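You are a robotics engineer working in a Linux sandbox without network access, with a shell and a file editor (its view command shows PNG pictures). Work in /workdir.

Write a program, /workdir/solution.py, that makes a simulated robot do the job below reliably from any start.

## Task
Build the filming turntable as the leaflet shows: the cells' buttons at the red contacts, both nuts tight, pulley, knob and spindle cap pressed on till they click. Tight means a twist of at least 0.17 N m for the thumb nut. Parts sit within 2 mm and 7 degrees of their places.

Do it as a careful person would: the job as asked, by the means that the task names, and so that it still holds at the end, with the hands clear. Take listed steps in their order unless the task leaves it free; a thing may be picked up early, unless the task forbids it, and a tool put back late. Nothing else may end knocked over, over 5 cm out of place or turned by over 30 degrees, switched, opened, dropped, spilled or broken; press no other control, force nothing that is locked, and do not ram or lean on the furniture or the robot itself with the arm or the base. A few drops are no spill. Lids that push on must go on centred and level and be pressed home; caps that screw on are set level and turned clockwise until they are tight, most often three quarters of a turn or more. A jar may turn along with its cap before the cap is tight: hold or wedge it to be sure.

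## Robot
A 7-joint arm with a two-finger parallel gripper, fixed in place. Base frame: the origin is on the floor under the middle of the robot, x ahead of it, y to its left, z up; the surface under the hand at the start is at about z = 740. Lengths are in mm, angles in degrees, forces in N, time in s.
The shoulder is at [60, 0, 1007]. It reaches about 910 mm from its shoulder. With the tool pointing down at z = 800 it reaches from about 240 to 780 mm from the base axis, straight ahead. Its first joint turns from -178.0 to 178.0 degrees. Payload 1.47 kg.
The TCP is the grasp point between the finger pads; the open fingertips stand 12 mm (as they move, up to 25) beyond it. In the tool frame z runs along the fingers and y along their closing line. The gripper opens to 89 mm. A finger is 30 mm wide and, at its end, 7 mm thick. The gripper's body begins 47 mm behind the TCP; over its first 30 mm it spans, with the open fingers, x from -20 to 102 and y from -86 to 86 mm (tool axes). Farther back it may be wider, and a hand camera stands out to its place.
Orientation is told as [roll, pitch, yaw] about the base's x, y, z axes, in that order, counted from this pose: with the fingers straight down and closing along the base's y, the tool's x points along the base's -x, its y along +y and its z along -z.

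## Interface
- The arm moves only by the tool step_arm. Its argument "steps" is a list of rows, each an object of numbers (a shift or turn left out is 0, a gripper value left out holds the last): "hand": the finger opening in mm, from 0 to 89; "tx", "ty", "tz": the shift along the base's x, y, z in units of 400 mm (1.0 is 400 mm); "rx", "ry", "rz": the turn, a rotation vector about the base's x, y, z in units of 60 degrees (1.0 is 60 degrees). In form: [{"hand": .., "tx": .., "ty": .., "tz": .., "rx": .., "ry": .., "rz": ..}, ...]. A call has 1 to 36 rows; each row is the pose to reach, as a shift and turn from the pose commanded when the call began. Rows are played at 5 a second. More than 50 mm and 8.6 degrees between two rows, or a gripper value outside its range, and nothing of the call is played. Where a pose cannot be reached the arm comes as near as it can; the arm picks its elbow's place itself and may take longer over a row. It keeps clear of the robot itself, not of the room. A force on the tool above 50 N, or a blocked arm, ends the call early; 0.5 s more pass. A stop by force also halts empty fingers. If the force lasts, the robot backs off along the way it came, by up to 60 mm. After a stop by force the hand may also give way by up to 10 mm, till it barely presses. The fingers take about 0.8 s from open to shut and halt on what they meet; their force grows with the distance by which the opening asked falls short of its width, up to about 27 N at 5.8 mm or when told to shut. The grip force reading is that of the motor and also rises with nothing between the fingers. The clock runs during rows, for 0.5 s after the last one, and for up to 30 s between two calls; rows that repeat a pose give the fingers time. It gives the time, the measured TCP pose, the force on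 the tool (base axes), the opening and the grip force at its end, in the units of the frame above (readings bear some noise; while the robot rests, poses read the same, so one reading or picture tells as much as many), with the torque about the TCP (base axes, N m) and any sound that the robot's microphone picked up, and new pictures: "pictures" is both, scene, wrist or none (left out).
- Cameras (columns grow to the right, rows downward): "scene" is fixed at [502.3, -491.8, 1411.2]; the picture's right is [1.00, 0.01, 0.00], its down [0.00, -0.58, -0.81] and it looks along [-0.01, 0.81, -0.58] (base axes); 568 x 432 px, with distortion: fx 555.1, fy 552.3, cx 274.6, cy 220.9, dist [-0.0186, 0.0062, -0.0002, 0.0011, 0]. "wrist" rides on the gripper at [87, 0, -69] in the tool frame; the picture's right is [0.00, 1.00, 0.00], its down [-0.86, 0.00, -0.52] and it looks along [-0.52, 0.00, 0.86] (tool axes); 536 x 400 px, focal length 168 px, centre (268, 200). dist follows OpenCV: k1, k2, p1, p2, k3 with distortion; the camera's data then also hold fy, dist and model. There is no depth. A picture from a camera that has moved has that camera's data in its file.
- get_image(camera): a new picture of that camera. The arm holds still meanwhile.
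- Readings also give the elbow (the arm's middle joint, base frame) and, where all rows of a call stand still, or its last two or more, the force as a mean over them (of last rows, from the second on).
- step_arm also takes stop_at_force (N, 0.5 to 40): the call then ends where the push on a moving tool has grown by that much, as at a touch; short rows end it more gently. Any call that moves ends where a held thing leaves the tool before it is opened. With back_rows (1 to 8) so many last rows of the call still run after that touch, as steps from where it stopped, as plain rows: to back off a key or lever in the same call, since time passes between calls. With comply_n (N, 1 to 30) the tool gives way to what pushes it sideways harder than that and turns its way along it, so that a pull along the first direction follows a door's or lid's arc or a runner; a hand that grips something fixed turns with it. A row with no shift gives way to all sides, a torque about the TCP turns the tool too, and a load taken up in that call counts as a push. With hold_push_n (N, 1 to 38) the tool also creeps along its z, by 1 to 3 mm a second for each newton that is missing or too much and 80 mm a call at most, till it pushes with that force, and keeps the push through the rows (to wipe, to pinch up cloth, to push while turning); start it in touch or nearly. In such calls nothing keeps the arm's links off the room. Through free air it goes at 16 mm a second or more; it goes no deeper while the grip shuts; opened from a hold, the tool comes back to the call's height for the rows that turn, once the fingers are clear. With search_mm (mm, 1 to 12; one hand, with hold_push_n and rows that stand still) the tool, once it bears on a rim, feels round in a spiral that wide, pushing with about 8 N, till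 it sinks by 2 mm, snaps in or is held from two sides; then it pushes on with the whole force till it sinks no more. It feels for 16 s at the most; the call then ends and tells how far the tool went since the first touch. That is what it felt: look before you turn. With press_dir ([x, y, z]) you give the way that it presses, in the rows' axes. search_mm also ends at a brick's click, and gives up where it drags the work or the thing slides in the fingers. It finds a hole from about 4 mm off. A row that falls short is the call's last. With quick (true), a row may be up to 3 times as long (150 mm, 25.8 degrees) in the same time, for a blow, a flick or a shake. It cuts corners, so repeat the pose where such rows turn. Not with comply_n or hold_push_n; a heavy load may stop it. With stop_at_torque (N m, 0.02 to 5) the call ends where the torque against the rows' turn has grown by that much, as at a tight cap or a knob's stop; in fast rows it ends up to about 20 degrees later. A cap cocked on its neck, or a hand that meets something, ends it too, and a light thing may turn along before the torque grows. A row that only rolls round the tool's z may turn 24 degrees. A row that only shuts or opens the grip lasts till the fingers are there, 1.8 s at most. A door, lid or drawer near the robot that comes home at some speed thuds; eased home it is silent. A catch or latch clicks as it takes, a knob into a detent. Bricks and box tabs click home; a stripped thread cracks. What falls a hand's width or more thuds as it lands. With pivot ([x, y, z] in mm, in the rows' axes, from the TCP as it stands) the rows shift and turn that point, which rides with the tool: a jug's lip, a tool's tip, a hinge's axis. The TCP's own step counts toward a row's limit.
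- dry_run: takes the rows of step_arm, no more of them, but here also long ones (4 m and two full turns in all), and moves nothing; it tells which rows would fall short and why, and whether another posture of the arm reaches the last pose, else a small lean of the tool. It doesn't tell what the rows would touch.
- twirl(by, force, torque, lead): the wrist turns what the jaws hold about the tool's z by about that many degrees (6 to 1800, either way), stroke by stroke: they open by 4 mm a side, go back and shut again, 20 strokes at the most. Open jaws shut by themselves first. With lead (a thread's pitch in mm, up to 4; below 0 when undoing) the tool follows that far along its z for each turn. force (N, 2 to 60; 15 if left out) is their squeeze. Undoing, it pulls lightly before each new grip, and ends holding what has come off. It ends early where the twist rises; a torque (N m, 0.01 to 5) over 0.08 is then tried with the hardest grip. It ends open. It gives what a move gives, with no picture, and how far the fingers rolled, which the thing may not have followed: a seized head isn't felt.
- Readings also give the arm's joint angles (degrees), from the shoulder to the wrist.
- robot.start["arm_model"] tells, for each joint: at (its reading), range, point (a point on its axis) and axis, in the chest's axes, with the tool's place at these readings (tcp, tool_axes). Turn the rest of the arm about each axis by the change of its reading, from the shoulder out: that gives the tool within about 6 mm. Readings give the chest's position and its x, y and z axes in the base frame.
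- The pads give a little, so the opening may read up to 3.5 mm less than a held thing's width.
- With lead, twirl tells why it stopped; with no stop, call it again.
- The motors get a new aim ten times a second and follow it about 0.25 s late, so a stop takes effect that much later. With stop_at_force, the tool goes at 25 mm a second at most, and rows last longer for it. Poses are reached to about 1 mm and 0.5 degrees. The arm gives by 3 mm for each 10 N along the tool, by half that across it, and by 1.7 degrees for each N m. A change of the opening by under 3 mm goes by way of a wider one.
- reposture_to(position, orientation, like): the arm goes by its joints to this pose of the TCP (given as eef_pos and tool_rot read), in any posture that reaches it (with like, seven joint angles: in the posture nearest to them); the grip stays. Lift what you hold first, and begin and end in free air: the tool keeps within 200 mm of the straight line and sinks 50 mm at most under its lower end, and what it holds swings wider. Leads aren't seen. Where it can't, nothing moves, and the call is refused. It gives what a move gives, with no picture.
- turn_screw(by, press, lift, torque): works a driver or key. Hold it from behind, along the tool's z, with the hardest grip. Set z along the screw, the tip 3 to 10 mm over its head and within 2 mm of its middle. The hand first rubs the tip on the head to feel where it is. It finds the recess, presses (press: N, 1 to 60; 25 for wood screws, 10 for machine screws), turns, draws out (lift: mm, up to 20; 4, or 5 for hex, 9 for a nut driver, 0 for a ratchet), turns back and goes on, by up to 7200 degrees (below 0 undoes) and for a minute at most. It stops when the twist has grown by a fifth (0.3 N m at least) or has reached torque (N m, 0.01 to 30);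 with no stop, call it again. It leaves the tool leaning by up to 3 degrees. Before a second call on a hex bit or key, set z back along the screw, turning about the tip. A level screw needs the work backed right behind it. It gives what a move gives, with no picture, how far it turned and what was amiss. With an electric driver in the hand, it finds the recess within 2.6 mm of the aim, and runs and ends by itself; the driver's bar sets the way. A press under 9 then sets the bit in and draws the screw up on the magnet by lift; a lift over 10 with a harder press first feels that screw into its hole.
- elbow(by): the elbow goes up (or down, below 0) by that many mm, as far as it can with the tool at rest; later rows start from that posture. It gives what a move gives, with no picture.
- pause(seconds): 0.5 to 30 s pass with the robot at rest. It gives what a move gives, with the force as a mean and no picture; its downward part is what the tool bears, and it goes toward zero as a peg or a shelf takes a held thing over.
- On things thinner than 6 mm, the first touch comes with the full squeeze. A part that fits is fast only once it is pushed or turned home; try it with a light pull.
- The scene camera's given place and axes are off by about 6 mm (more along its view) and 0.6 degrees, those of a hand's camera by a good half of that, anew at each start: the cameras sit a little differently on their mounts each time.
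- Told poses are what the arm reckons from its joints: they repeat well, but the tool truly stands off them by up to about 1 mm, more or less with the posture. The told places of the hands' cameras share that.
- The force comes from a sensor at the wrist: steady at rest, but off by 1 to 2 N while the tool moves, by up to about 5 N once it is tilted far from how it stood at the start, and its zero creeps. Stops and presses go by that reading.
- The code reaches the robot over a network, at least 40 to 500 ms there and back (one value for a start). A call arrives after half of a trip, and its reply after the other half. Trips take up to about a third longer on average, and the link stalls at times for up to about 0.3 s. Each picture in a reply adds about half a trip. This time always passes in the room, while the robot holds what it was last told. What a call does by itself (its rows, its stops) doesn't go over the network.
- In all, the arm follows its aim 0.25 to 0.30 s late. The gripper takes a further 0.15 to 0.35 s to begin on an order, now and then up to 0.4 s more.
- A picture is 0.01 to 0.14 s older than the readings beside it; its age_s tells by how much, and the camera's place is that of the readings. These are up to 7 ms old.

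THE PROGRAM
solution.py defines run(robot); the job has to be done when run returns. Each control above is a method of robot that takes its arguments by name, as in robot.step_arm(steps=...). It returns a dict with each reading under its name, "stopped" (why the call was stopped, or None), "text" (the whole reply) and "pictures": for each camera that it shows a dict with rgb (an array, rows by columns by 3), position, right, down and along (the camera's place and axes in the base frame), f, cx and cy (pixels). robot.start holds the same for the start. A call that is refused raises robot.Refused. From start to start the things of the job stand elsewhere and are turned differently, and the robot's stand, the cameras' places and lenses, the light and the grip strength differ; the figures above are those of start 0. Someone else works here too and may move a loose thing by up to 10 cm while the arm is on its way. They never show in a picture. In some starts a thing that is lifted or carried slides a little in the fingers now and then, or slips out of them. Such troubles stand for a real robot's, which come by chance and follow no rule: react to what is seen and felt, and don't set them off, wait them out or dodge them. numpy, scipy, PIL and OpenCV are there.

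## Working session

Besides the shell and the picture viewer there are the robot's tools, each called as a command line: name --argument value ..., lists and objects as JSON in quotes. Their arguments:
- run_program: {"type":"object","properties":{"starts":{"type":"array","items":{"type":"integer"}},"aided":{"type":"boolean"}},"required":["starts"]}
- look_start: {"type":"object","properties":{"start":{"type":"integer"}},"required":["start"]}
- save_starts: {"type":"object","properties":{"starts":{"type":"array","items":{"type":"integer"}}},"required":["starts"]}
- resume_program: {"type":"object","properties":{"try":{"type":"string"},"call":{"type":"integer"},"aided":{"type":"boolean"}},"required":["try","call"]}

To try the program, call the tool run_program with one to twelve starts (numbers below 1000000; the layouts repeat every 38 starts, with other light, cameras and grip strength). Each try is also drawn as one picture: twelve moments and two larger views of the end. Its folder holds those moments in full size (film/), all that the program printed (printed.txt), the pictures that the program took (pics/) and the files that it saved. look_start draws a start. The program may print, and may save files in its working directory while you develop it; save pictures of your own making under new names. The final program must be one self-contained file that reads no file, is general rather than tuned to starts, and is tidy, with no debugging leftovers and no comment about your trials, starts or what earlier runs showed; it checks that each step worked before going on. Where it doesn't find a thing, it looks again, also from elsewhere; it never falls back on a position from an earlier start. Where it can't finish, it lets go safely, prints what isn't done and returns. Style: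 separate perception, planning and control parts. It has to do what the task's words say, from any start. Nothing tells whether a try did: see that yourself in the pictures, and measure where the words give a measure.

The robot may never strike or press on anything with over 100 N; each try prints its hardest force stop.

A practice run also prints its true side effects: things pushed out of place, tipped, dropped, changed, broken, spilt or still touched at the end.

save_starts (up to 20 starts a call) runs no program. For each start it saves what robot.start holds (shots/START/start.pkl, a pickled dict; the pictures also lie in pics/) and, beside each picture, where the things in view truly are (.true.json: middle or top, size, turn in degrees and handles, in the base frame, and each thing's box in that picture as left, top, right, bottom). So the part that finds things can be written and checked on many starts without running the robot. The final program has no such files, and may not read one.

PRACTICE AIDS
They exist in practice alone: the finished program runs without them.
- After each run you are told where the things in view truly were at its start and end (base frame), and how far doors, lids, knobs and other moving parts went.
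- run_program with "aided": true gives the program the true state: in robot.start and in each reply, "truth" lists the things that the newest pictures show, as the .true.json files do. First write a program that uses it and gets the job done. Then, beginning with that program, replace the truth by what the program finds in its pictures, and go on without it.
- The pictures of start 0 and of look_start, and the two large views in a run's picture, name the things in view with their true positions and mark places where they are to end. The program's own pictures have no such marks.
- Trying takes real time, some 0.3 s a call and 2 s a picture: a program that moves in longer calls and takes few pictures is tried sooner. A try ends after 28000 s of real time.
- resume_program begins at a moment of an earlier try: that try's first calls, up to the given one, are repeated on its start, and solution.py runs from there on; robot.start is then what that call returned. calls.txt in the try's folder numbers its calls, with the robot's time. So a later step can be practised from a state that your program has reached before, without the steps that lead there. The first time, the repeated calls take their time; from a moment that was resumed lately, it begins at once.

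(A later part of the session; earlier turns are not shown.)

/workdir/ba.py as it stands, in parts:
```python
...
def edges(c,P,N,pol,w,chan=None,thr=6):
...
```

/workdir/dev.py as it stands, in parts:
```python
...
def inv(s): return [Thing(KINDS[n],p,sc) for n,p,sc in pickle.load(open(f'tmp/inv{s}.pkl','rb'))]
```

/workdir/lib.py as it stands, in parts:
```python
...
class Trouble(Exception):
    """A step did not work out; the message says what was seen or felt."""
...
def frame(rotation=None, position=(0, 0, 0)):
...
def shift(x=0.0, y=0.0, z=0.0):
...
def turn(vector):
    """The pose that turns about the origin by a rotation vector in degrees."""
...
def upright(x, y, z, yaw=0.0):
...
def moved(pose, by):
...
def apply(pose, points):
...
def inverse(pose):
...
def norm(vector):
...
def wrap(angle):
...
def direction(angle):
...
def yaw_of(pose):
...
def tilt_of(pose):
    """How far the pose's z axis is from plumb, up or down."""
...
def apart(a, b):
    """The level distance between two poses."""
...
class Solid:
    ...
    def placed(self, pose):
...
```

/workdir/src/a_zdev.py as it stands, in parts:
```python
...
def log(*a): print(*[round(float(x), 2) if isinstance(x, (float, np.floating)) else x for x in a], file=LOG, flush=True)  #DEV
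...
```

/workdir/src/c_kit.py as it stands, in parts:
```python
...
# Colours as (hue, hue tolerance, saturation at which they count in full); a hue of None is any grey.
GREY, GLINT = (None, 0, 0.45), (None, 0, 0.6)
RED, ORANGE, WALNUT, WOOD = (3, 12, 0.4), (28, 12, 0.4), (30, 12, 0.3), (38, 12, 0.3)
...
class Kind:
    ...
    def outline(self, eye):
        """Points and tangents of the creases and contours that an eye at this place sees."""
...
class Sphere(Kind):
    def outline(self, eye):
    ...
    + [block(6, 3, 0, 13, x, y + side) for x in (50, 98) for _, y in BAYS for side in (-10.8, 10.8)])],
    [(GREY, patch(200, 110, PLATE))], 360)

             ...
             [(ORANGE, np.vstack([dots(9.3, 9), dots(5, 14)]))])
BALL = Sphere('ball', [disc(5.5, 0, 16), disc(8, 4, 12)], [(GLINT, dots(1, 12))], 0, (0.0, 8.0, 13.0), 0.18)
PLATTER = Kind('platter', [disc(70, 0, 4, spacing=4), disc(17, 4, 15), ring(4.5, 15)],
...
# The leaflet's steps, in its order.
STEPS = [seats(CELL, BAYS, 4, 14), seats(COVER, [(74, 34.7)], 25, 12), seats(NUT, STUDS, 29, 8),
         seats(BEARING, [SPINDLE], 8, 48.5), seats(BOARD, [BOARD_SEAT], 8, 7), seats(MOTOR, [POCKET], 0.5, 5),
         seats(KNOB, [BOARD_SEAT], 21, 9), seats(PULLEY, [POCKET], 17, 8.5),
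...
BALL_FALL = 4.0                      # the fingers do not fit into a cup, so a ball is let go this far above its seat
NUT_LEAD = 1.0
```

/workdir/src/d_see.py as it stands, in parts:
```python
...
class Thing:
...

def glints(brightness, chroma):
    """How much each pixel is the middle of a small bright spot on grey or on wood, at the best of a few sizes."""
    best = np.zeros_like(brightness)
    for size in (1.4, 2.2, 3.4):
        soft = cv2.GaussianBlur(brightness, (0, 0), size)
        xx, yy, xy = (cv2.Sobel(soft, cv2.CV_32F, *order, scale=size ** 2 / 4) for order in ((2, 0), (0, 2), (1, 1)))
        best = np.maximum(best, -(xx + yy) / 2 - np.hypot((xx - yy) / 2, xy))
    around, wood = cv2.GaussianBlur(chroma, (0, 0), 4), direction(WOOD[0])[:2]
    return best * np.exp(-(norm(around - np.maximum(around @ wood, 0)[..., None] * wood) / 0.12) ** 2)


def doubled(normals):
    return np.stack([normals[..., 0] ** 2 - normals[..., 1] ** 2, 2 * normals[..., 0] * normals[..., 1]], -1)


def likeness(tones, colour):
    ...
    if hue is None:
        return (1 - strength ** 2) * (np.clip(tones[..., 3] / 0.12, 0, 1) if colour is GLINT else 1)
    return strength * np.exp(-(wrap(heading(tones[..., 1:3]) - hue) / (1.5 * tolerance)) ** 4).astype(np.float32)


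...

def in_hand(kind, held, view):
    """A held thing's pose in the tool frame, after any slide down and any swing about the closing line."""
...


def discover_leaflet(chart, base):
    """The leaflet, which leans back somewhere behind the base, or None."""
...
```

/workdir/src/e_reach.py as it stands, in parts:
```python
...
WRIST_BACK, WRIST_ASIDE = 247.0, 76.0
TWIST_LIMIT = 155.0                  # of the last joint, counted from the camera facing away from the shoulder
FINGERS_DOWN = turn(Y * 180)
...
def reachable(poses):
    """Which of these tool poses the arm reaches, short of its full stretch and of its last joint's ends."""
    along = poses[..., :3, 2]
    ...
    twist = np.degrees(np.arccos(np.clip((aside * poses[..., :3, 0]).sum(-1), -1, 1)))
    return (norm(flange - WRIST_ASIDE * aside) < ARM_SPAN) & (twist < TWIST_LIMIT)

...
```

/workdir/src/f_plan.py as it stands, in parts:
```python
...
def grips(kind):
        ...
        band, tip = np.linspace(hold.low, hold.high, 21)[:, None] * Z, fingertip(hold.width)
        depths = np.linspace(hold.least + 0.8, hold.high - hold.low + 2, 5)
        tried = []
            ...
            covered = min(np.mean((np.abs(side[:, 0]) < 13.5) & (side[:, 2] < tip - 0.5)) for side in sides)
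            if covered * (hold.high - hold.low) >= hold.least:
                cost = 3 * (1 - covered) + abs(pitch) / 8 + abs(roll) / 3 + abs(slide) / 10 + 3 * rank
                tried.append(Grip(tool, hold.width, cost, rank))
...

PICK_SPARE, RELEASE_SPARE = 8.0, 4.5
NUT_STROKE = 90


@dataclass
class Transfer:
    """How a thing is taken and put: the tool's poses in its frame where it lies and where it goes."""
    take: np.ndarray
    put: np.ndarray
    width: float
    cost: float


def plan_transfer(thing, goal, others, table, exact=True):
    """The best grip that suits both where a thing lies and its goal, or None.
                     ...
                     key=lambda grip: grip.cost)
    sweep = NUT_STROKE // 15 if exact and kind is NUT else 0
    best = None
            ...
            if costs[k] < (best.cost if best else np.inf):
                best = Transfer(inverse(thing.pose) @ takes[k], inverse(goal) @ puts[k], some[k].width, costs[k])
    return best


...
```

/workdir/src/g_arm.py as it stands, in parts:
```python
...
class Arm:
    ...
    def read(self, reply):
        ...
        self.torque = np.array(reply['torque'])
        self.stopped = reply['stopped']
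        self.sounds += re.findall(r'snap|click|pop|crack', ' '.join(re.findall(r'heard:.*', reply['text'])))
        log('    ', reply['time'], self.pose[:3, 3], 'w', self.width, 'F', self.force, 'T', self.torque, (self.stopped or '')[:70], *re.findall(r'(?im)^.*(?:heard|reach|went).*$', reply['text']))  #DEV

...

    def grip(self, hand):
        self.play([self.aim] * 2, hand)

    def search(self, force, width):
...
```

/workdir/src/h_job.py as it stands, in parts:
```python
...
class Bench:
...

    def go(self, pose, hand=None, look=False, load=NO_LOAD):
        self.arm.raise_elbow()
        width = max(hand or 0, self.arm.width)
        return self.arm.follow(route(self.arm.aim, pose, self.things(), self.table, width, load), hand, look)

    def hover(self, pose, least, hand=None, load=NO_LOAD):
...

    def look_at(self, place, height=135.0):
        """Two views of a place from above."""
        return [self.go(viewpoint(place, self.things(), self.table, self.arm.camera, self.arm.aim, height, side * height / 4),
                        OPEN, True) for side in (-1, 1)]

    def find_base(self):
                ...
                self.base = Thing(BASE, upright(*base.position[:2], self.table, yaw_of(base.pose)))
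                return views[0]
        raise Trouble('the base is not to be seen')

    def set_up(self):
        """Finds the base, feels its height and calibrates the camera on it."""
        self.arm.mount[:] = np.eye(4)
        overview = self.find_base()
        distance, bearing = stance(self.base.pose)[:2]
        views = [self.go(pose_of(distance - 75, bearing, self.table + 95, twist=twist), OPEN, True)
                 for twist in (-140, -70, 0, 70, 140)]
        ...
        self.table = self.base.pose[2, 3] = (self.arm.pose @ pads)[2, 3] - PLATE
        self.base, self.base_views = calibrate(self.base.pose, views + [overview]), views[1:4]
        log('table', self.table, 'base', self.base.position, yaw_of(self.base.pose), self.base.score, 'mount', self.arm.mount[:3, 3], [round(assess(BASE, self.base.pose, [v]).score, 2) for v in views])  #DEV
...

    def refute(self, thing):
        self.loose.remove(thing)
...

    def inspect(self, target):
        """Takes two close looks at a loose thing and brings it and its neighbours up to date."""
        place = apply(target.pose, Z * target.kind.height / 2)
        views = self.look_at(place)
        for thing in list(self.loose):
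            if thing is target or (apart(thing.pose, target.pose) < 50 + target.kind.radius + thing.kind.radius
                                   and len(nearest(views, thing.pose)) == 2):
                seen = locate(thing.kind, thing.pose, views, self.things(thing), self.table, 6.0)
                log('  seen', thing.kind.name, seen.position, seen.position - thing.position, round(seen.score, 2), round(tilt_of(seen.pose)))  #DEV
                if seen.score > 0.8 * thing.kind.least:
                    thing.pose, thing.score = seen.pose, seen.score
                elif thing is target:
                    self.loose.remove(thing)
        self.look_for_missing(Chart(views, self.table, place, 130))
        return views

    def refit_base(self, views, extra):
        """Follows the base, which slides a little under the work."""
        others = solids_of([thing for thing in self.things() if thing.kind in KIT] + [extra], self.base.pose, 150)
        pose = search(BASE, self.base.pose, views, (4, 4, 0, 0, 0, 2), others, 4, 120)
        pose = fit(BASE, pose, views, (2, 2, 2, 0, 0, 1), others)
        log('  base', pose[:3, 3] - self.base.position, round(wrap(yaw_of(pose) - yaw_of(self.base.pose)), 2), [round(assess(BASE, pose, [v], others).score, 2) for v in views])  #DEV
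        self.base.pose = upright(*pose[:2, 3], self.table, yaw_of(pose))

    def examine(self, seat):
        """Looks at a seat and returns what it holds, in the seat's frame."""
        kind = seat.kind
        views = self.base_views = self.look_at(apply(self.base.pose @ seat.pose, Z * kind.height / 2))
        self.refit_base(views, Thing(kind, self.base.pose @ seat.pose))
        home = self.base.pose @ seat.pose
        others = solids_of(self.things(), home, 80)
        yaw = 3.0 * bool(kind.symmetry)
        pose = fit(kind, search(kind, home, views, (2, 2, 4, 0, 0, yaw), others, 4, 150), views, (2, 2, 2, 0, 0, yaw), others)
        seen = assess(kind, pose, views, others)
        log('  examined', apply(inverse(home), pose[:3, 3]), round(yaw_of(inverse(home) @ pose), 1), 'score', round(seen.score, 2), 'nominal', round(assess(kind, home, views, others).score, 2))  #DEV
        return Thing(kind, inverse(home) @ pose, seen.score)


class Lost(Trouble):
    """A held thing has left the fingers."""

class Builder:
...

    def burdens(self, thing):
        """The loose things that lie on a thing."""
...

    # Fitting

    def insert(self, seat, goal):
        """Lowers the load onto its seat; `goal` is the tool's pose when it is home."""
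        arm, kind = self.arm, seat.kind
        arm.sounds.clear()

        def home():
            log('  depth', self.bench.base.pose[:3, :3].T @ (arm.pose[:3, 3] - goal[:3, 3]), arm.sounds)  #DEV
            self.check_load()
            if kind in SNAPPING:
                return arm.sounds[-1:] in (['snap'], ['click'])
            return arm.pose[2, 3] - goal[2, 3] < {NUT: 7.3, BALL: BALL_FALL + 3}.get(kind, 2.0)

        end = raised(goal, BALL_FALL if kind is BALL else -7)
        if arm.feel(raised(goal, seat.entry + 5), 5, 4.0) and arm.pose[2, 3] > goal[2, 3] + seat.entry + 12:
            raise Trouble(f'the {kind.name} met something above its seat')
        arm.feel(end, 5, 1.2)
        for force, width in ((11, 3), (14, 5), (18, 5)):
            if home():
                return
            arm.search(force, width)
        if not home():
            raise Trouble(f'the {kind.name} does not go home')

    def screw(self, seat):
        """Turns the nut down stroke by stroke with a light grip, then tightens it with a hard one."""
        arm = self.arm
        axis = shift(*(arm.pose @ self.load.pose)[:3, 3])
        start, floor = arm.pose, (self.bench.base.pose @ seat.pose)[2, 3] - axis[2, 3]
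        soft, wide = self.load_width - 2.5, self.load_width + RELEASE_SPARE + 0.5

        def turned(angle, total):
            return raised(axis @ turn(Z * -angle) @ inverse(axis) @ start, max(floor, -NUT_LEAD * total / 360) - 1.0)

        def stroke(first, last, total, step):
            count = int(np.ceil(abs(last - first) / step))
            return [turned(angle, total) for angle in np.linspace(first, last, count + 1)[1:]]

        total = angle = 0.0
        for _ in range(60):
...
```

View /workdir/tmp/o.png

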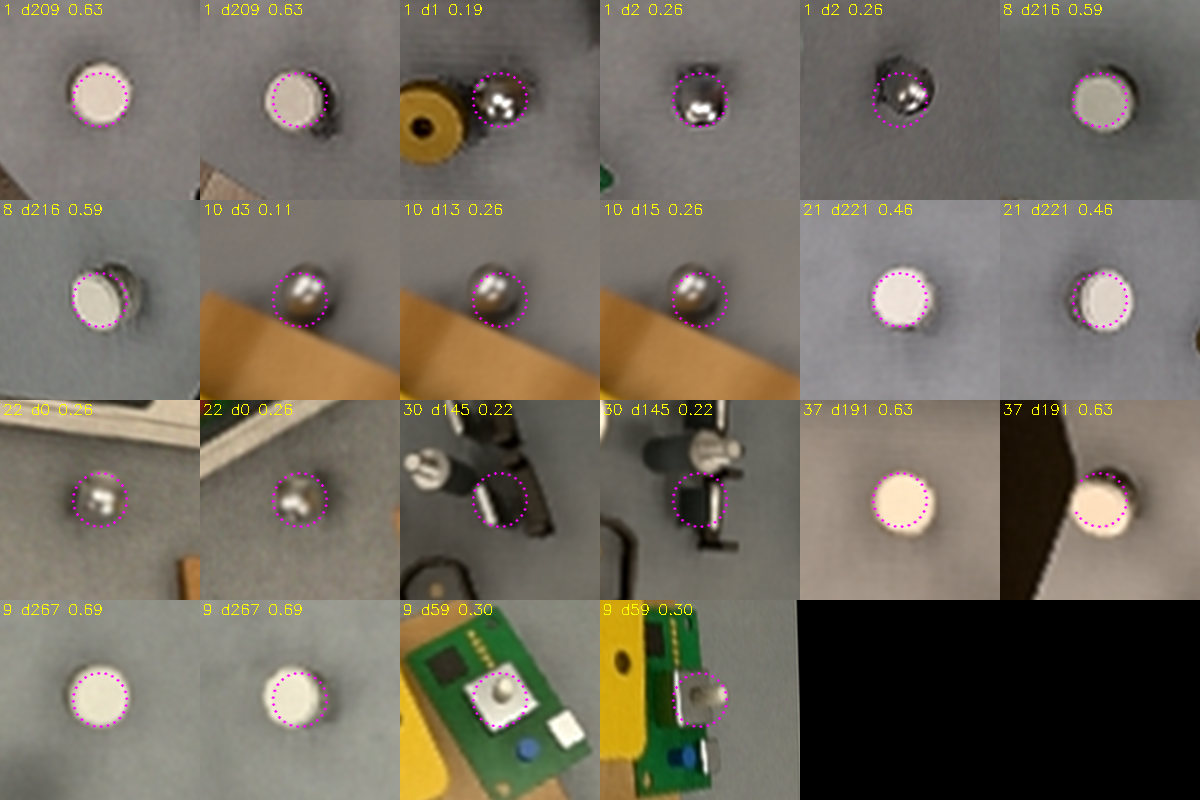

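```bash
cd /workdir && cp -r src tmp/src_old2 && python - <<'E'
import re
def sub(path, old, new, count=1):
    s=open(path).read(); assert old in s, (path, old[:60]); open(path,'w').write(s.replace(old,new,count))
def between(path, start, end, new):
    s=open(path).read(); i=s.index(start); j=s.index(end,i) if end else len(s); open(path,'w').write(s[:i]+new+s[j:])
c='src/c_kit.py'; d='src/d_see.py'; e='src/e_reach.py'; f='src/f_plan.py'; g='src/g_arm.py'
sub(c,"GREY, GLINT = (None, 0, 0.45), (None, 0, 0.6)","GREY, GLINT, SLATE = (None, 0, 0.45), (None, 0, 0.6), (None, 0, 0.8)")
sub(c,"[(GREY, patch(200, 110, PLATE))], 360)","[(SLATE, patch(200, 110, PLATE))], 360)")
sub(c,"seats(MOTOR, [POCKET], 0.5, 5)","seats(MOTOR, [POCKET], 0, 4.8)")
sub(c,"seats(NUT, STUDS, 29, 8)","seats(NUT, STUDS, 29, 8.8)")
sub(c,"0, (0.0, 8.0, 13.0), 0.18)","0, (0.0, 8.0, 13.0), 0.22)")
sub(c,"NUT_LEAD = 1.0","NUT_LEAD, NUT_TRAVEL = 1.0, 6.1      # per turn, and from the thread's start to the cover")
between(d,"def glints(","def doubled(",'''def glints(brightness, chroma):
    """How much brighter each pixel's middle is than all round it, on grey or on wood, at the best of a few sizes."""
    soft, best = cv2.GaussianBlur(brightness, (0, 0), 0.7), 0.0
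    for radius in (4, 5.5, 8, 11):
        reach = int(radius * 1.3) + 1
        off = np.hypot(*np.mgrid[-reach:reach + 1, -reach:reach + 1])
        middle, rim = np.uint8(off <= radius / 2), np.uint8(np.abs(off - 1.15 * radius) <= 0.6)
        best = np.maximum(best, cv2.dilate(soft, middle) - cv2.dilate(soft, rim))
    around, wood = cv2.GaussianBlur(chroma, (0, 0), 3), direction(WOOD[0])[:2]
    return best * np.exp(-(norm(around - np.maximum(around @ wood, 0)[..., None] * wood) / 0.15) ** 2)


''')
sub(d,"tones[..., 3] / 0.12","tones[..., 3] / 0.3")
between(d,"def in_hand(","def discover_leaflet(",'''def slide_between(kind, held, before, after):
    """How a held thing has slid down and swung between two views, as a motion in the tool frame."""
    pose = fit(kind, before.tool @ held, [before], (1, 1, 1, 0, 0, 0))
    points, pixels, normals = before.match(kind, pose, 1.5)
    offsets = pixels - before.project(apply(pose, points))
    points, normals = apply(inverse(before.tool) @ pose, points), doubled(normals)
    pivot, down = shift(held[0, 3], 0, fingertip(after.width) - 4), -after.tool[2, :3]
    slides, swings = (each.ravel() for each in np.meshgrid(np.arange(-2, 12, 0.25), [0] if kind is BALL else range(-30, 31, 3)))
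    motions = np.array([moved(pivot @ turn(Y * swing) @ inverse(pivot), down * slide) for slide, swing in zip(slides, swings)])
    found = sample(after.grain, np.array([after.project(apply(after.tool @ motion, points)) for motion in motions]) + offsets)
    scores = (found * normals).sum((1, 2)) / (norm(normals).sum() + 1e-6)
    best = np.argmax(scores - (0.04 + 0.008 * np.abs(slides)) * (slides != 0) - (0.1 + 0.003 * np.abs(swings)) * (swings != 0))
    log('  slide', slides[best], swings[best], round(scores[best], 2), 'still', scores[(slides == 0) & (swings == 0)], 'best', slides[scores.argmax()], swings[scores.argmax()], round(scores.max(), 2))  #DEV
    return motions[best] if scores[best] > 0.3 else np.eye(4)


''')
sub(e,"TWIST_LIMIT = 155.0","NEAREST = 255.0                      # the robot's own body keeps the tool this far from its axis\nTWIST_LIMIT = 155.0")
sub(e,'''    return (norm(flange - WRIST_ASIDE * aside) < ARM_SPAN) & (twist < TWIST_LIMIT)''',
'''    inner = np.min([norm((poses @ point)[..., :2]) for point in ((0, 0, 0, 1), (107, 0, -70, 1), (0, 0, -150, 1))], 0)
    return (norm(flange - WRIST_ASIDE * aside) < ARM_SPAN) & (twist < TWIST_LIMIT) & (inner > NEAREST)''')
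sub(e,"short of its full stretch and of its last joint's ends.","short of its full stretch, its body and its last joint's ends.")
sub(f,"depths = np.linspace(hold.least + 0.8, hold.high - hold.low + 2, 5)","length = hold.high - hold.low\n        depths = np.append(np.linspace(hold.least + 0.8, length + 2, 5), length + 4.5)")
sub(f,"if covered * (hold.high - hold.low) >= hold.least:","if covered * length >= hold.least:")
sub(f,"cost = 3 * (1 - covered) + abs(pitch) / 8 + abs(roll) / 3 + abs(slide) / 10 + 3 * rank",
      "cost = (3 * (1 - covered) + 0.15 * max(0, 12 - depth) + abs(pitch) / 8 + abs(roll) / 3 + abs(slide) / 10\n                        + 3 * rank)")
between(f,"PICK_SPARE, RELEASE_SPARE","def plan_transfer(",'''PICK_SPARE, RELEASE_SPARE = 8.0, 4.5
LEAST_STROKE = 75                    # the shortest stroke in which a nut is screwed on


@dataclass
class Transfer:
    """The tool's pose in a thing's frame, the width held and how the thing is turned in its goal's frame."""
    tool: np.ndarray
    width: float
    turn: np.ndarray
    cost: float


''')
sub(f,"sweep = NUT_STROKE // 15","sweep = LEAST_STROKE // 15")
sub(f,'''                best = Transfer(inverse(thing.pose) @ takes[k], inverse(goal) @ puts[k], some[k].width, costs[k])
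    return best
''','''                tool = inverse(thing.pose) @ takes[k]
                best = Transfer(tool, some[k].width, inverse(goal) @ puts[k] @ inverse(tool), costs[k])
    return best


def plan_put(load, width, spots, things, table):
    """The pose of a held thing at the first of some spots where the hand can set it down, or None."""
    for spot in spots:
        tools, costs = best_tools(raised(spot, 6), own_turns(load.kind, True), [Grip(inverse(load.pose), width, 0, 0)],
                                  Relief(things, table, spot[:3, 3]), RELEASE_SPARE)
        if np.isfinite(costs[0]):
            return raised(tools[0] @ load.pose, -6)
    return None


def screwed(tool, axis, angle):
    """The tool's pose after a clockwise turn about the plumb line through a point."""
    return shift(*axis) @ turn(Z * -angle) @ shift(*-axis) @ tool


def plan_stroke(tool, axis, width, things, table):
    """The angles, from where the hand now holds a nut, between which it has room to turn it."""
    angles = np.arange(-195, 196, 15)
    tools = np.array([screwed(tool, axis, angle) for angle in angles])
    free = np.isfinite(hand_costs(tools, np.full(len(tools), width), Relief(things, table, axis), RELEASE_SPARE))
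    free &= (twists(tools) < 125) & (np.abs(stance(tool)[5] - angles) < 180)
    runs = ndimage.label(free | ((angles >= 0) & (angles <= LEAST_STROKE)))[0]
    angles = angles[runs == runs[len(angles) // 2]]
    return max(angles[0], angles[-1] - 195), angles[-1]
''')
sub(g,'''    def grip(self, hand):
        self.play([self.aim] * 2, hand)
''','''    def grip(self, hand, **options):
        self.play([self.aim] * 2, hand, **options)
''')
sub(g,'''        self.stopped = reply['stopped']
''','''        self.stopped = reply['stopped']
        self.truth = reply.get('truth') or []  #DEV
''')
E
cat >> src/a_zdev.py <<'E'
def truth_of(arm, name, pose):  #DEV
    for t in arm.truth:  #DEV
        if name.split()[-1] in t['name'] and norm(np.array(t['centre']) - pose[:3, 3]) < 45: log('  TRUTH', t['name'], apply(inverse(pose), t['centre']), 'yaw', round(wrap(t['yaw'] - yaw_of(pose))), 'tilt', t['tilt'])  #DEV
E
python - <<'E'
s=open('/workdir/src/h_job.py').read()
head=s[:s.index("    def refute(self, thing):")]
head=head.replace("""                return views[0]
        raise Trouble('the base is not to be seen')
""","""                return views[0]
        raise Trouble('the base is not to be seen')

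    def find_base_again(self):
        self.find_base()
        for _ in range(2):
            self.base_views = self.look_at(self.base.position + Z * 30)
            self.refit_base(self.base_views)
""")
head=head.replace("""        self.base, self.base_views = calibrate(self.base.pose, views + [overview]), views[1:4]""","""        self.base, self.base_views = calibrate(self.base.pose, views + [overview]), views[1:4:2]""")
body='''    def inspect(self, target):
        """Takes two close looks at a loose thing and brings it and its neighbours up to date."""
        place = apply(target.pose, Z * target.kind.height / 2)
        self.loose.remove(target)
        self.refuted.append(target)
        views = self.look_at(place, extra=[target])
        self.loose.append(self.refuted.pop())
        for thing in list(self.loose):
            if thing is target or (apart(thing.pose, target.pose) < 50 + target.kind.radius + thing.kind.radius
                                   and len(nearest(views, thing.pose)) == 2):
                seen = locate(thing.kind, thing.pose, views, self.things(thing), self.table, 6.0)
                log('  seen', thing.kind.name, seen.position, seen.position - thing.position, round(seen.score, 2), round(tilt_of(seen.pose)))  #DEV
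                if seen.score > 0.8 * thing.kind.least:
                    thing.pose, thing.score = seen.pose, seen.score
                elif thing is target:
                    self.loose.remove(thing)
                    self.refuted.append(thing)
        self.look_for_missing(Chart(views, self.table, place, 130))
        return views

    def covering_base(self, extra):
        return solids_of([thing for thing in self.things() if thing.kind in KIT] + list(extra), self.base.pose, 150)

    def shows_base(self, view, extra=()):
        """Whether a view shows the base about where it was."""
        others = self.covering_base(extra)
        pose = search(BASE, self.base.pose, [view], (3, 3, 0, 0, 0, 1.5), others, 3, 80)
        log('  shows base', np.ravel(rate(BASE, pose[None], [view], others)), pose[:3, 3] - self.base.position)  #DEV
        return rate(BASE, pose[None], [view], others)[0][0] > 0.33

    def refit_base(self, views, extra=()):
        """Follows the base, which slides a little under the work."""
        others = self.covering_base(extra)
        pose = search(BASE, self.base.pose, views, (4, 4, 0, 0, 0, 2), others, 4, 120)
        pose = fit(BASE, pose, views, (2, 2, 2, 0, 0, 1), others)
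        log('  base', pose[:3, 3] - self.base.position, round(wrap(yaw_of(pose) - yaw_of(self.base.pose)), 2), np.array([assess(BASE, pose, [v], others).score for v in views]))  #DEV
        self.base.pose = upright(*pose[:2, 3], self.table, yaw_of(pose))

    def examine(self, seat, height):
        """Looks at a seat; returns the part as seen there and how far it is from home."""
        kind = seat.kind
        part = Thing(kind, self.base.pose @ seat.pose)
        views = self.base_views = self.look_at(apply(part.pose, Z * kind.height / 2), height, [part])
        self.refit_base(views, [part])
        home = self.base.pose @ seat.pose
        others = solids_of(self.things(), home, 80)
        yaw = 3.0 * bool(kind.symmetry)
        pose = search(kind, home, views, (3, 3, 5, 0, 0, yaw), others, 5, 200)
        seen = assess(kind, fit(kind, pose, views, (2, 2, 2, 0, 0, yaw), others), views, others)
        nominal = assess(kind, home, views, others).score
        log('  examined', apply(inverse(home), seen.position), round(yaw_of(inverse(home) @ seen.pose), 1), 'score', round(seen.score, 2), 'nominal', round(nominal, 2))  #DEV
        truth_of(self.arm, kind.name, home @ shift(z=kind.height / 2))  #DEV
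        return seen, 0.0 if nominal > 0.85 * seen.score else norm(seen.position - home[:3, 3])


class Builder:
    """Takes the parts to their seats, checks each and puts right what went wrong."""

    def __init__(self, robot):
        self.arm = Arm(robot)
        self.bench = Bench(self.arm)
        self.load = None             # the thing in the hand, with its pose in the tool frame
        self.gripped = None          # that pose, the opening and the view when the fingers had just shut
        self.astray = None           # the kind of a part that is not accounted for, and where it was last

    # Finding

    def fetch(self, kind):
        """A loose thing of the kind that a close look confirms, and the views of it."""
        bench = self.bench
        hunts = self.hunts(kind)
        for _ in range(16):
            known = [thing for thing in bench.loose if thing.kind is kind]
            if not known:
                if not next(hunts, False):
                    break
                continue
            thing = max(known, key=lambda each: each.score)
            views = bench.inspect(thing)
            if thing in bench.loose:
                return thing, views
            log('  not there', thing.position)  #DEV
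            if thing.score > thing.kind.least:
                bench.look_round(kind, [thing.position])
        raise Trouble(f'the {kind.name} is not to be found')

    def hunts(self, kind):
        """Ever wider looks for a kind; yields after each."""
        bench = self.bench
        for thing in [thing for thing in bench.loose if tilt_of(thing.pose) > 3.5]:
            place = thing.position
            self.move_aside(thing)
            bench.look_round(kind, [place])
            yield True
        for tour in TOURS[::-1]:
            chart = bench.survey(tour)
            yield True
            for _ in range(3):
                bench.look_for_missing(chart, [kind], lenience=0.5, extra_rests=(9.0,))
                yield True
            bench.refuted.clear()

    # Taking and carrying

    def load_points(self):
        return apply(self.load.pose, self.load.kind.edges[::5, 0])

    def holding(self):
        return self.load is not None and self.arm.width > self.gripped[1] - 3

    def check_load(self):
        if not self.holding():
            raise Trouble(f'the {self.load.kind.name} has left the fingers')

    def pick(self, thing, plan, views):
        arm, bench, kind = self.arm, self.bench, thing.kind
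        view = bench.hover(thing.pose @ plan.tool, 28, min(plan.width + PICK_SPARE + 14, OPEN))
        others = solids_of(bench.things(thing), thing.pose, 80)
        before = rate(kind, thing.pose[None], views, others)[0][0]
        thing.pose = fit(kind, thing.pose, views + [view], (1, 1, 0, 0, 0, 1 * bool(kind.symmetry)), others, (1.5, 1.2))
        now = rate(kind, search(kind, thing.pose, [view], (1.5, 1.5, 0, 0, 0, 0), others, 2, 40)[None], [view], others)[0][0]
        log('  last look', round(before, 2), round(now, 2))  #DEV
        truth_of(arm, kind.name, thing.pose @ shift(z=kind.height / 2))  #DEV
        if now < min(0.2, before / 3) and len(view.outline(kind, thing.pose, others)[0]) > 10:
            raise Trouble(f'the {kind.name} is no longer where it was')
        take = thing.pose @ plan.tool
        arm.follow(line(arm.aim, within_reach(raised(take, arm.aim[2, 3] - take[2, 3])), 10.0), plan.width + PICK_SPARE)
        if arm.feel(take, 4, 2.5) and arm.pose[2, 3] > take[2, 3] + 2:
            raise Trouble(f'the fingers met something above the {kind.name}')
        arm.grip(0, pictures='wrist')
        error = (inverse(arm.pose) @ thing.pose)[:3, 3] - inverse(plan.tool)[:3, 3]
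        log('  gripped', error, 'width', arm.width, plan.width)  #DEV
        bench.loose.remove(thing)
        self.astray = kind, thing.position
        if not -2.2 < arm.width - plan.width < 1.1:
            arm.grip(plan.width + PICK_SPARE)
            raise Trouble(f'the fingers did not close on the {kind.name} as they should')
        self.load = Thing(kind, shift(*error * (1, 0, 1)) @ inverse(plan.tool))
        self.gripped = self.load.pose, arm.width, arm.view()
        arm.rise(20)
        self.check_load()

    def carry(self, goal, least):
        """Brings the load above its goal and looks how it now lies in the fingers; returns the view."""
        view = self.bench.hover(goal @ inverse(self.load.pose), least, None, self.load_points())
        self.check_load()
        held, _, before = self.gripped
        self.load.pose = slide_between(self.load.kind, held, before, view) @ held
        truth_of(self.arm, self.load.kind.name, self.arm.pose @ held @ shift(z=self.load.kind.height / 2))  #DEV
        return view

    def release(self):
        self.check_load()
        self.arm.grip(self.gripped[1] + RELEASE_SPARE + 0.5)
        self.astray, self.load = (self.load.kind, self.arm.pose[:3, 3]), None
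        self.arm.rise(35)

    def put_down(self, goal):
        """Sets the load on the table."""
        kind = self.load.kind
        self.carry(goal, 20)
        tool = goal @ inverse(self.load.pose)
        if not self.arm.feel(raised(tool, 10), 4, 4.0):
            self.arm.feel(raised(tool, -10), 3, 1.0)
        self.release()
        middle = apply(goal, Z * kind.height / 2)
        self.bench.loose.append(Thing(kind, upright(*middle[:2], self.bench.table, yaw_of(goal)), 1.0))
        self.astray = None

    def spots_for(self, kind, near):
        bench = self.bench
        return free_spots(kind, bench.things(), bench.ground, bench.table, near)[:60:12]

    def move_aside(self, thing, depth=2):
        """Puts a thing level on a free spot in easy reach, after clearing away what hinders that."""
        bench = self.bench
        log('  move aside', thing.kind.name)  #DEV
        for _ in range(3):
            views = bench.inspect(thing)
            if thing not in bench.loose:
                return
            spots = self.spots_for(thing.kind, thing.position)
            for spot in spots[:3] * (not self.burdens(thing)):
                plan = plan_transfer(thing, spot, bench.things(thing), bench.table, False)
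                if plan:
                    log('  plan', plan.cost, stance(thing.pose @ plan.tool), spot[:3, 3], inverse(plan.tool)[:3, 3], plan.width)  #DEV
                    self.pick(thing, plan, views)
                    return self.put_down(spot @ plan.turn)
            hindrance = self.hindrance(thing, spots[0], False) if spots and depth else None
            if not hindrance:
                break
            self.move_aside(hindrance, depth - 1)
        raise Trouble(f'the {thing.kind.name} cannot be taken where it lies')

'''
body+=s[s.index("    def burdens(self, thing):"):s.index("    # Fitting")]
body+='''    # Fitting

    def insert(self, seat, goal):
        """Lowers the load onto its seat; `goal` is the tool's pose when it is home."""
        arm, kind = self.arm, seat.kind
        stop = {NUT: NUT_TRAVEL, BALL: BALL_FALL}.get(kind, 0.0)
        end = raised(goal, stop if kind is BALL else -7)

        def height():
            return arm.pose[2, 3] - goal[2, 3]

        def home(tolerance):
            log('  depth', self.bench.base.pose[:3, :3].T @ (arm.pose[:3, 3] - goal[:3, 3]), arm.sounds)  #DEV
            self.check_load()
            if kind in SNAPPING:
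                return arm.sounds[-1:] in (['snap'], ['click'])
            return height() < stop + tolerance or first_touch - height() > 0.75 * (seat.entry - stop) > 0

        arm.sounds.clear()
        if arm.feel(raised(goal, seat.entry + 5), 5, 4.0) and height() > seat.entry + 12:
            raise Trouble(f'the {kind.name} met something above its seat')
        arm.feel(end, 5, 1.2)
        first_touch = height()
        if kind in SNAPPING and not home(0) and height() < seat.entry - 3:
            arm.feel(end, 12, 1.0)
        if home(0.9 if kind is NUT else 2.2):
            return
        for force, width in ((11, 3), (16, 5)):
            arm.search(force, width)
            if home(1.7 if kind is NUT else 2.8):
                return
        raise Trouble(f'the {kind.name} does not go home')

    def screw(self, seat):
        """Turns the nut down stroke by stroke with a light grip, then tightens it with a hard one."""
        arm, bench = self.arm, self.bench
        start, axis = arm.pose, (arm.pose @ self.load.pose)[:3, 3]
        soft, wide = self.gripped[1] - 2.5, self.gripped[1] + RELEASE_SPARE + 0.5
        first, last = plan_stroke(raised(start, -NUT_TRAVEL), axis, 25, bench.things(), bench.table)
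        pace = 20.0 if tilt_of(start) < 3 else 8.0
        log('  strokes', first, last, pace)  #DEV
        total = angle = 0.0

        def stroke(to, step, lift=0.0):
            sunk = min(NUT_TRAVEL, NUT_LEAD * total / 360) + 0.8 - lift
            return [raised(screwed(start, axis, each), -sunk)
                    for each in np.linspace(angle, to, 2 + int(abs(to - angle) / step))[1:]]

        def regrip(at, hand):
            back = stroke(at, pace)
            arm.play([arm.aim] + back + back[-1:] * 3, [wide] * (len(back) + 3) + [hand], quick=True)
            if arm.stopped:
                raise Trouble('the hand was stopped between two strokes')
            return at

        def turn_to(to, step, torque):
            arm.play(stroke(to, step), stop_at_torque=torque, quick=step > 8)
            self.check_load()
            reached = to + wrap(yaw_of(screwed(start, axis, to)) - yaw_of(arm.pose) + 90) - 90
            log('  stroke', total, angle, reached, arm.torque[2], arm.force, (arm.stopped or '')[:40])  #DEV
            return total + reached - angle, reached

        firm = 0
        while firm < 2:
            if total > 360 * (NUT_TRAVEL / NUT_LEAD + 3):
                raise Trouble('the thumb nut does not get tight')
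            total, angle = turn_to(last, pace, 0.1)
            if not arm.stopped:
                angle = regrip(first, soft)
                continue
            for firm in (1, 2):
                angle = regrip(min(angle, last - 52), 0)
                total, angle = turn_to(angle + 52, 1.5, 0.24)
                if not arm.stopped:
                    firm, angle = 0, regrip(first, soft)
                    break
        if total < 360 * (NUT_TRAVEL / NUT_LEAD - 2) and (arm.pose @ self.load.pose)[2, 3] > (bench.base.pose @ seat.pose)[2, 3] + 2:
            log('  ?? tight early', total)  #DEV
            print('The thumb nut got tight sooner than expected')

    def verify(self, seat):
        """Looks whether a part that was felt to go home is there; if it is not, it counts as loose again."""
        bench, kind = self.bench, seat.kind
        for height in (135.0, 160.0):
            seen, off = bench.examine(seat, height)
            if seen.score > 0.6 * kind.least and off < 2.0:
                return
        if seen.score > kind.least and off > 2.5 and kind is not NUT:
            bench.loose.append(seen)
            self.astray = None
            self.move_aside(seen)
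            raise Trouble(f'the {kind.name} was not seated')
        known = list(bench.loose)
        bench.look_round(kind, [seen.position])
        for thing in [thing for thing in bench.loose if thing not in known]:
            if apart(thing.pose, bench.base.pose @ seat.pose) < 4:
                bench.loose.remove(thing)
            elif kind is not BALL or apart(thing.pose, seen.pose) < 60:
                raise Trouble(f'the {kind.name} lies beside its seat')

    def install(self, seat):
        """One attempt to fill a seat; says whether it did, or only made way for that."""
        arm, bench, kind = self.arm, self.bench, seat.kind
        thing, views = self.fetch(kind)
        goal = bench.base.pose @ raised(seat.pose, BALL_FALL * (kind is BALL))
        askew = tilt_of(thing.pose) > 3.5
        plan = None if askew or self.burdens(thing) else plan_transfer(thing, goal, bench.things(thing), bench.table)
        if not plan:
            hindrance = None if askew else self.hindrance(thing, goal, True)
            if not hindrance and kind is COVER and not askew and thing.position[2] > bench.table + 12:
                self.draw_in(thing, goal)
            else:
                self.move_aside(hindrance or thing)
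            return False
        log('  plan', plan.cost, stance(thing.pose @ plan.tool), stance(goal @ plan.turn @ plan.tool), inverse(plan.tool)[:3, 3], plan.width)  #DEV
        self.pick(thing, plan, views)
        view = self.carry(bench.base.pose @ seat.pose @ plan.turn, seat.entry + 14)
        held = [Thing(kind, arm.pose @ self.load.pose)]
        if not bench.shows_base(view, held):
            higher = arm.follow(line(arm.aim, within_reach(raised(arm.aim, 60)), 15.0), look=True)
            if not bench.shows_base(higher, [Thing(kind, arm.pose @ self.load.pose)]):
                raise Trouble('the base is not where it was')
            view = self.carry(bench.base.pose @ seat.pose @ plan.turn, seat.entry + 14)
        bench.refit_base(bench.base_views + [view], held)
        self.insert(seat, bench.base.pose @ seat.pose @ plan.turn @ inverse(self.load.pose))
        if kind is NUT:
            self.screw(seat)
        self.release()
        self.verify(seat)
        bench.filled.append(seat)
        self.astray = None
        return True

    # Putting right

    def free_hand(self):
        """Backs off and sets down what the hand still holds."""
        arm, bench = self.arm, self.bench
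        if self.load and not self.holding():
            arm.grip(self.gripped[1] + RELEASE_SPARE)
            self.load = None
        if arm.feel(within_reach(raised(arm.aim, 30)), 15, 4.0) and self.load:
            self.release()
        if self.load:
            spots = self.spots_for(self.load.kind, arm.pose[:3, 3])
            goal = plan_put(self.load, self.gripped[1], spots, bench.things(), bench.table)
            if goal is None:
                raise Trouble(f'there is no room to set the {self.load.kind.name} down')
            self.put_down(goal)

    def recover(self, thoroughly):
        """Frees the hand after a mishap and looks for what it lost."""
        bench, here = self.bench, self.arm.pose[:3, 3]
        self.free_hand()
        if self.astray:
            (kind, there), self.astray = self.astray, None
            bench.refuted.clear()
            bench.look_round(kind, np.linspace(here, there, 1 + int(norm((there - here)[:2]) / 110 + 0.5)))
        if len(bench.ground):
            if not bench.shows_base(bench.look_at(bench.base.position + Z * 30, 170.0)[0]):
                bench.find_base_again()
            if thoroughly:
                bench.survey()

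    def persist(self, step, *arguments):
        """Tries a step till it says that it is done."""
        mishaps, pending = 0, False
        for _ in range(12):
            try:
                if pending:
                    self.recover(mishaps == 3)
                    pending = False
                if step(*arguments) is not False:
                    return
            except Trouble as trouble:
                print('Trying again:', trouble)
                log('!! trouble', trouble)  #DEV
                mishaps, pending = mishaps + 1, True
                if mishaps > 5:
                    break
        raise Trouble('the attempts are used up')

    def build(self):
        self.persist(self.arm.unwind)
        self.persist(self.bench.set_up)
        self.persist(self.bench.survey)
        self.assemble()

    def assemble(self):
        bench = self.bench
        for step in STEPS:
            for seat in sorted(step, key=lambda each: -stance(bench.base.pose @ each.pose)[0]):
                if seat not in bench.filled:
                    log('==', seat.kind.name, self.arm.reply['time'])  #DEV
                    dump(self)  #DEV
                    self.persist(self.install, seat)

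    def withdraw(self):
        """Leaves the hand empty and well above the table."""
        try:
            self.free_hand()
            self.arm.rise(50)
        except Trouble as trouble:
            print('Could not withdraw as planned:', trouble)


def run(robot):
    builder = Builder(robot)
    try:
        builder.build()
        print('The turntable is built.')
    except Trouble as trouble:
        left = [seat.kind.name for seat in SEATS if seat not in builder.bench.filled]
        print(f'Stopped, as {trouble}. Not fitted:', ', '.join(left))
    builder.withdraw()
'''
head=head.replace('''    def go(self, pose, hand=None, look=False, load=NO_LOAD):
        self.arm.raise_elbow()
        width = max(hand or 0, self.arm.width)
        return self.arm.follow(route(self.arm.aim, pose, self.things(), self.table, width, load), hand, look)
''','''    def go(self, pose, hand=None, look=False, load=NO_LOAD, extra=()):
        self.arm.raise_elbow()
        width = max(hand or 0, self.arm.width)
        return self.arm.follow(route(self.arm.aim, pose, self.things() + list(extra), self.table, width, load), hand, look)
''')
head=head.replace('''    def look_at(self, place, height=135.0):
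        """Two views of a place from above."""
        return [self.go(viewpoint(place, self.things(), self.table, self.arm.camera, self.arm.aim, height, side * height / 4),
                        OPEN, True) for side in (-1, 1)]
''','''    def look_at(self, place, height=135.0, extra=()):
        """Two views of a place from above; extra things are kept clear of as well."""
        things = self.things() + list(extra)
        return [self.go(viewpoint(place, things, self.table, self.arm.camera, self.arm.aim, height, side * height / 4),
                        OPEN, True, extra=extra) for side in (-1, 1)]
''')
open('/workdir/src/h_job.py','w').write(head+body)
E
./mk.sh; cat > tmp/t8.py <<'E'
import sys; sys.path.insert(0,'.')
from dev import *
t0=time.time(); print({k.name[-5:]:len(grips(k)) for k in KIT},time.time()-t0)
for s in map(int,sys.argv[1:]):
    things=inv(s); base=things[0]; o=[]; t0=time.time(); placed=[]
    for st in [x for step in STEPS for x in sorted(step,key=lambda e:-stance(base.pose@e.pose)[0])]:
        c=[t for t in things if t.kind is st.kind and t not in placed]
        if not c: continue
        t=c[0]; goal=base.pose@raised(st.pose,BALL_FALL*(st.kind is BALL)); rest=[x for x in things if x is not t]; p=plan_transfer(t,goal,rest,740)
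        o.append('%s %s'%(st.kind.name.split()[0][:4],'NONE r%d'%norm((t.position-SHOULDER)[:2]) if p is None else '%.1f/%d/%d'%(p.cost,tilt_of(t.pose@p.tool),tilt_of(goal@p.turn@p.tool))))
        if p and st.kind is NUT: o[-1]+=' %d..%d'%plan_stroke(goal@p.turn@p.tool,goal[:3,3],25,rest,740)
        if not p and st.kind is COVER: h=plan_hook(t,rest,740); o[-1]+=' hook %s'%(h and round(tilt_of(h[0])))
        t.pose=goal; placed.append(t)
    print(s,'|'.join(o),'%ds'%(time.time()-t0),flush=True)
E
export OMP_NUM_THREADS=1 OPENBLAS_NUM_THREADS=1; (python tmp/t8.py 0 1 6 8 9 10 11 15 > tmp/a.txt 2>&1 &  python tmp/t8.py 21 22 24 29 30 35 37 > tmp/b.txt 2>&1; wait); cat tmp/a.txt tmp/b.txt
```

```text
{'cell': 396, 'cover': 1792, 'b nut': 330, 'aring': 330, 'board': 354, 'motor': 1980, 'knob': 330, 'ulley': 330, 'wheel': 335, 'ball': 42, 'atter': 79, 'e cap': 330, 'riser': 330} 2.738636016845703
0 cell 2.7/0/0|cell 5.4/0/19|cove 8.8/23/23|thum 0.5/0/0 -45..150|thum 0.5/0/0 -30..165|thru 2.2/0/0|cont NONE r842|moto 4.8/0/0|knob 1.3/0/0|pull 3.6/0/0|driv 1.4/0/0|idle 3.5/0/0|ball 3.2/15/0|ball 0.9/0/0|ball 2.2/15/0|ball 1.6/8/0|plat 6.8/15/15|spin 1.3/0/0|rise 0.1/0/0 21s
1 cell 2.7/0/0|cell 3.7/0/0|cove 1.3/0/0|thum 0.9/0/0 -15..75|thum 0.5/0/0 -45..150|thru 2.2/0/0|cont 3.2/0/0|moto 4.6/0/0|knob 1.2/0/0|pull 3.5/0/0|driv 1.4/0/0|idle 3.4/0/0|ball 1.1/0/0|ball 1.1/0/0|ball 0.9/0/0|ball 1.0/0/0|plat 4.3/8/8|spin 1.3/0/0|rise 0.0/0/0 29s
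6 cell 2.7/0/0|cell 3.8/0/0|cove 1.3/0/0|thum 0.9/0/0 0..75|thum 0.8/0/0 -45..150|thru 2.3/0/0|cont 3.7/0/0|moto 5.0/0/0|knob 1.3/0/0|pull 3.6/0/0|driv 1.4/0/0|idle 3.5/0/0|ball 1.0/0/0|ball 1.6/0/0|ball 0.9/0/0|ball 0.9/0/0|plat 1.4/0/0|spin 1.3/0/0|rise 0.0/0/0 33s
8 cell 3.7/0/11|cell 5.4/0/20|cove 7.2/7/7|thum 4.4/8/8 0..75|thum 4.4/7/7 0..75|thru 2.7/0/0|cont NONE r832|moto 4.9/0/0|knob 1.2/0/0|pull 3.6/0/0|driv 1.9/0/0|idle 3.5/0/0|ball 5.4/15/15|ball 4.1/0/15|ball 0.9/0/0|ball 0.9/0/0|plat 4.6/8/8|spin 4.5/8/8|rise 1.0/0/0 25s
9 cell 3.0/0/4|cell 5.0/0/16|cove NONE r779 hook 32|thum 3.5/8/8 -30..105|thum 1.5/0/0 -15..105|thru 2.2/0/0|cont NONE r808|moto 5.0/0/0|knob 1.3/0/0|pull 3.6/0/0|driv 1.4/0/0|idle 3.5/0/0|ball 4.5/15/8|ball 3.8/8/8|ball 2.3/15/0|ball 2.9/23/0|plat 12.3/31/32|spin 1.3/0/0|rise 0.1/0/0 18s
10 cell 2.5/0/0|cell 3.5/0/0|cove 3.4/8/8|thum 0.5/0/0 -30..165|thum 0.5/0/0 -45..150|thru 2.2/0/0|cont 6.8/37/0|moto 4.5/0/0|knob 1.3/0/0|pull 3.6/0/0|driv 1.4/0/0|idle 3.4/0/0|ball 2.9/23/0|ball NONE r830|ball 9.7/39/0|ball 5.4/39/0|plat 1.4/0/0|spin 1.3/0/0|rise 0.0/0/0 16s
11 cell 2.7/0/0|cell 3.7/0/0|cove 1.3/0/0|thum 0.5/0/0 -45..150|thum 0.5/0/0 -30..165|thru 2.2/0/0|cont 6.0/26/0|moto 4.8/0/0|knob 1.3/0/0|pull 3.6/0/0|driv 1.4/0/0|idle 3.5/0/0|ball 3.4/15/0|ball 0.9/0/0|ball 0.9/0/0|ball 0.9/0/0|plat 1.4/0/0|spin 1.3/0/0|rise 0.1/0/0 24s
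15 cell 2.7/0/0|cell 3.8/0/0|cove 1.3/0/0|thum 0.5/0/0 -45..150|thum 0.5/0/0 -30..165|thru 2.2/0/0|cont NONE r550|moto 4.8/0/0|knob 1.3/0/0|pull 3.6/0/0|driv 1.4/0/0|idle 3.9/0/0|ball 3.4/15/0|ball 0.9/0/0|ball 0.9/0/0|ball 0.9/0/0|plat 1.4/0/0|spin 1.3/0/0|rise 0.0/0/0 24s
{'cell': 396, 'cover': 1792, 'b nut': 330, 'aring': 330, 'board': 354, 'motor': 1980, 'knob': 330, 'ulley': 330, 'wheel': 335, 'ball': 42, 'atter': 79, 'e cap': 330, 'riser': 330} 2.7172439098358154
21 cell 2.7/0/0|cell 5.4/0/20|cove 12.8/17/17|thum 0.5/0/0 -30..165|thum 0.5/0/0 -45..150|thru 2.2/0/0|cont 3.9/0/0|moto 19.1/16/16|knob 1.3/0/0|pull 3.6/0/0|driv 9.8/23/24|idle 3.5/0/0|ball 1.2/0/0|ball 0.9/0/0|ball 0.9/0/0|ball 0.9/0/0|plat 5.1/8/8|spin 1.3/0/0|rise 0.0/0/0 24s
22 cell 2.7/0/0|cell 5.1/0/15|cove 1.3/0/0|thum 0.5/0/0 -45..150|thum 9.2/23/23 -45..150|thru 2.2/0/0|cont 5.7/21/0|moto 5.0/0/0|knob 1.3/0/0|pull 3.7/0/0|driv 1.4/0/0|idle 3.0/0/0|ball 1.4/0/0|ball 0.9/0/0|ball 0.9/0/0|plat 1.4/0/0|spin 1.3/0/0|rise 0.0/0/0 25s
24 cell 2.6/0/0|cell 5.0/0/16|cove 1.2/0/0|thum 0.6/0/0 -45..150|thum NONE r418|thru 2.2/0/0|cont 6.4/32/0|moto 4.8/0/0|knob 1.3/0/0|pull 3.6/0/0|driv 1.4/0/0|idle 3.9/0/0|ball 1.2/0/0|ball 1.2/0/0|ball 0.9/0/0|ball 0.9/0/0|plat 1.4/0/0|spin 1.3/0/0|rise 0.0/0/0 30s
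29 cell 2.6/0/0|cell 3.7/0/0|cove 1.2/0/0|thum 5.2/0/0 -45..150|thum 0.6/0/0 -30..165|thru 2.2/0/0|cont 9.0/24/0|moto 4.9/0/0|knob 1.5/0/0|pull 3.6/0/0|driv 1.4/0/0|idle 3.5/0/0|ball 2.1/7/0|ball 3.2/0/0|ball 0.9/0/0|ball 2.2/15/0|plat 6.9/15/16|spin 1.3/0/0|rise 0.0/0/0 25s
30 cell NONE r741|cell 4.0/0/3|cove NONE r818 hook 48|thum 6.3/15/15 0..75|thum 3.6/8/7 0..75|thru 2.2/0/0|cont 3.4/0/0|moto 4.8/0/0|knob 1.3/0/0|pull NONE r891|driv 1.4/0/0|idle 3.9/0/0|ball 5.2/23/7|ball NONE r772|ball 2.2/15/0|ball NONE r945|plat 1.9/0/0|spin 1.3/0/0|rise 0.0/0/0 16s
35 cell 3.1/0/4|cell 3.7/0/0|cove 14.9/24/24|thum 1.0/0/0 0..75|thum 1.0/0/0 -15..105|thru 2.2/0/0|cont 4.8/0/0|moto 4.9/0/0|knob 1.3/0/0|pull 3.6/0/0|driv 1.4/0/0|idle 3.0/0/0|ball 3.4/0/8|ball 3.2/0/8|ball 1.6/0/0|ball 1.6/8/0|plat 2.3/0/0|spin 1.3/0/0|rise 7.0/23/24 24s
37 cell 2.7/0/0|cell 3.7/0/0|cove 5.8/3/3|thum 0.9/0/0 0..75|thum 1.0/0/0 0..75|thru 2.2/0/0|cont 3.4/0/0|moto 4.7/0/0|knob 1.3/0/0|pull 3.6/0/0|driv 1.4/0/0|idle 3.9/0/0|ball 1.1/0/0|ball 1.3/0/0|ball 0.9/0/0|ball 1.5/8/0|plat 1.4/0/0|spin 1.3/0/0|rise 0.0/0/0 24s
```

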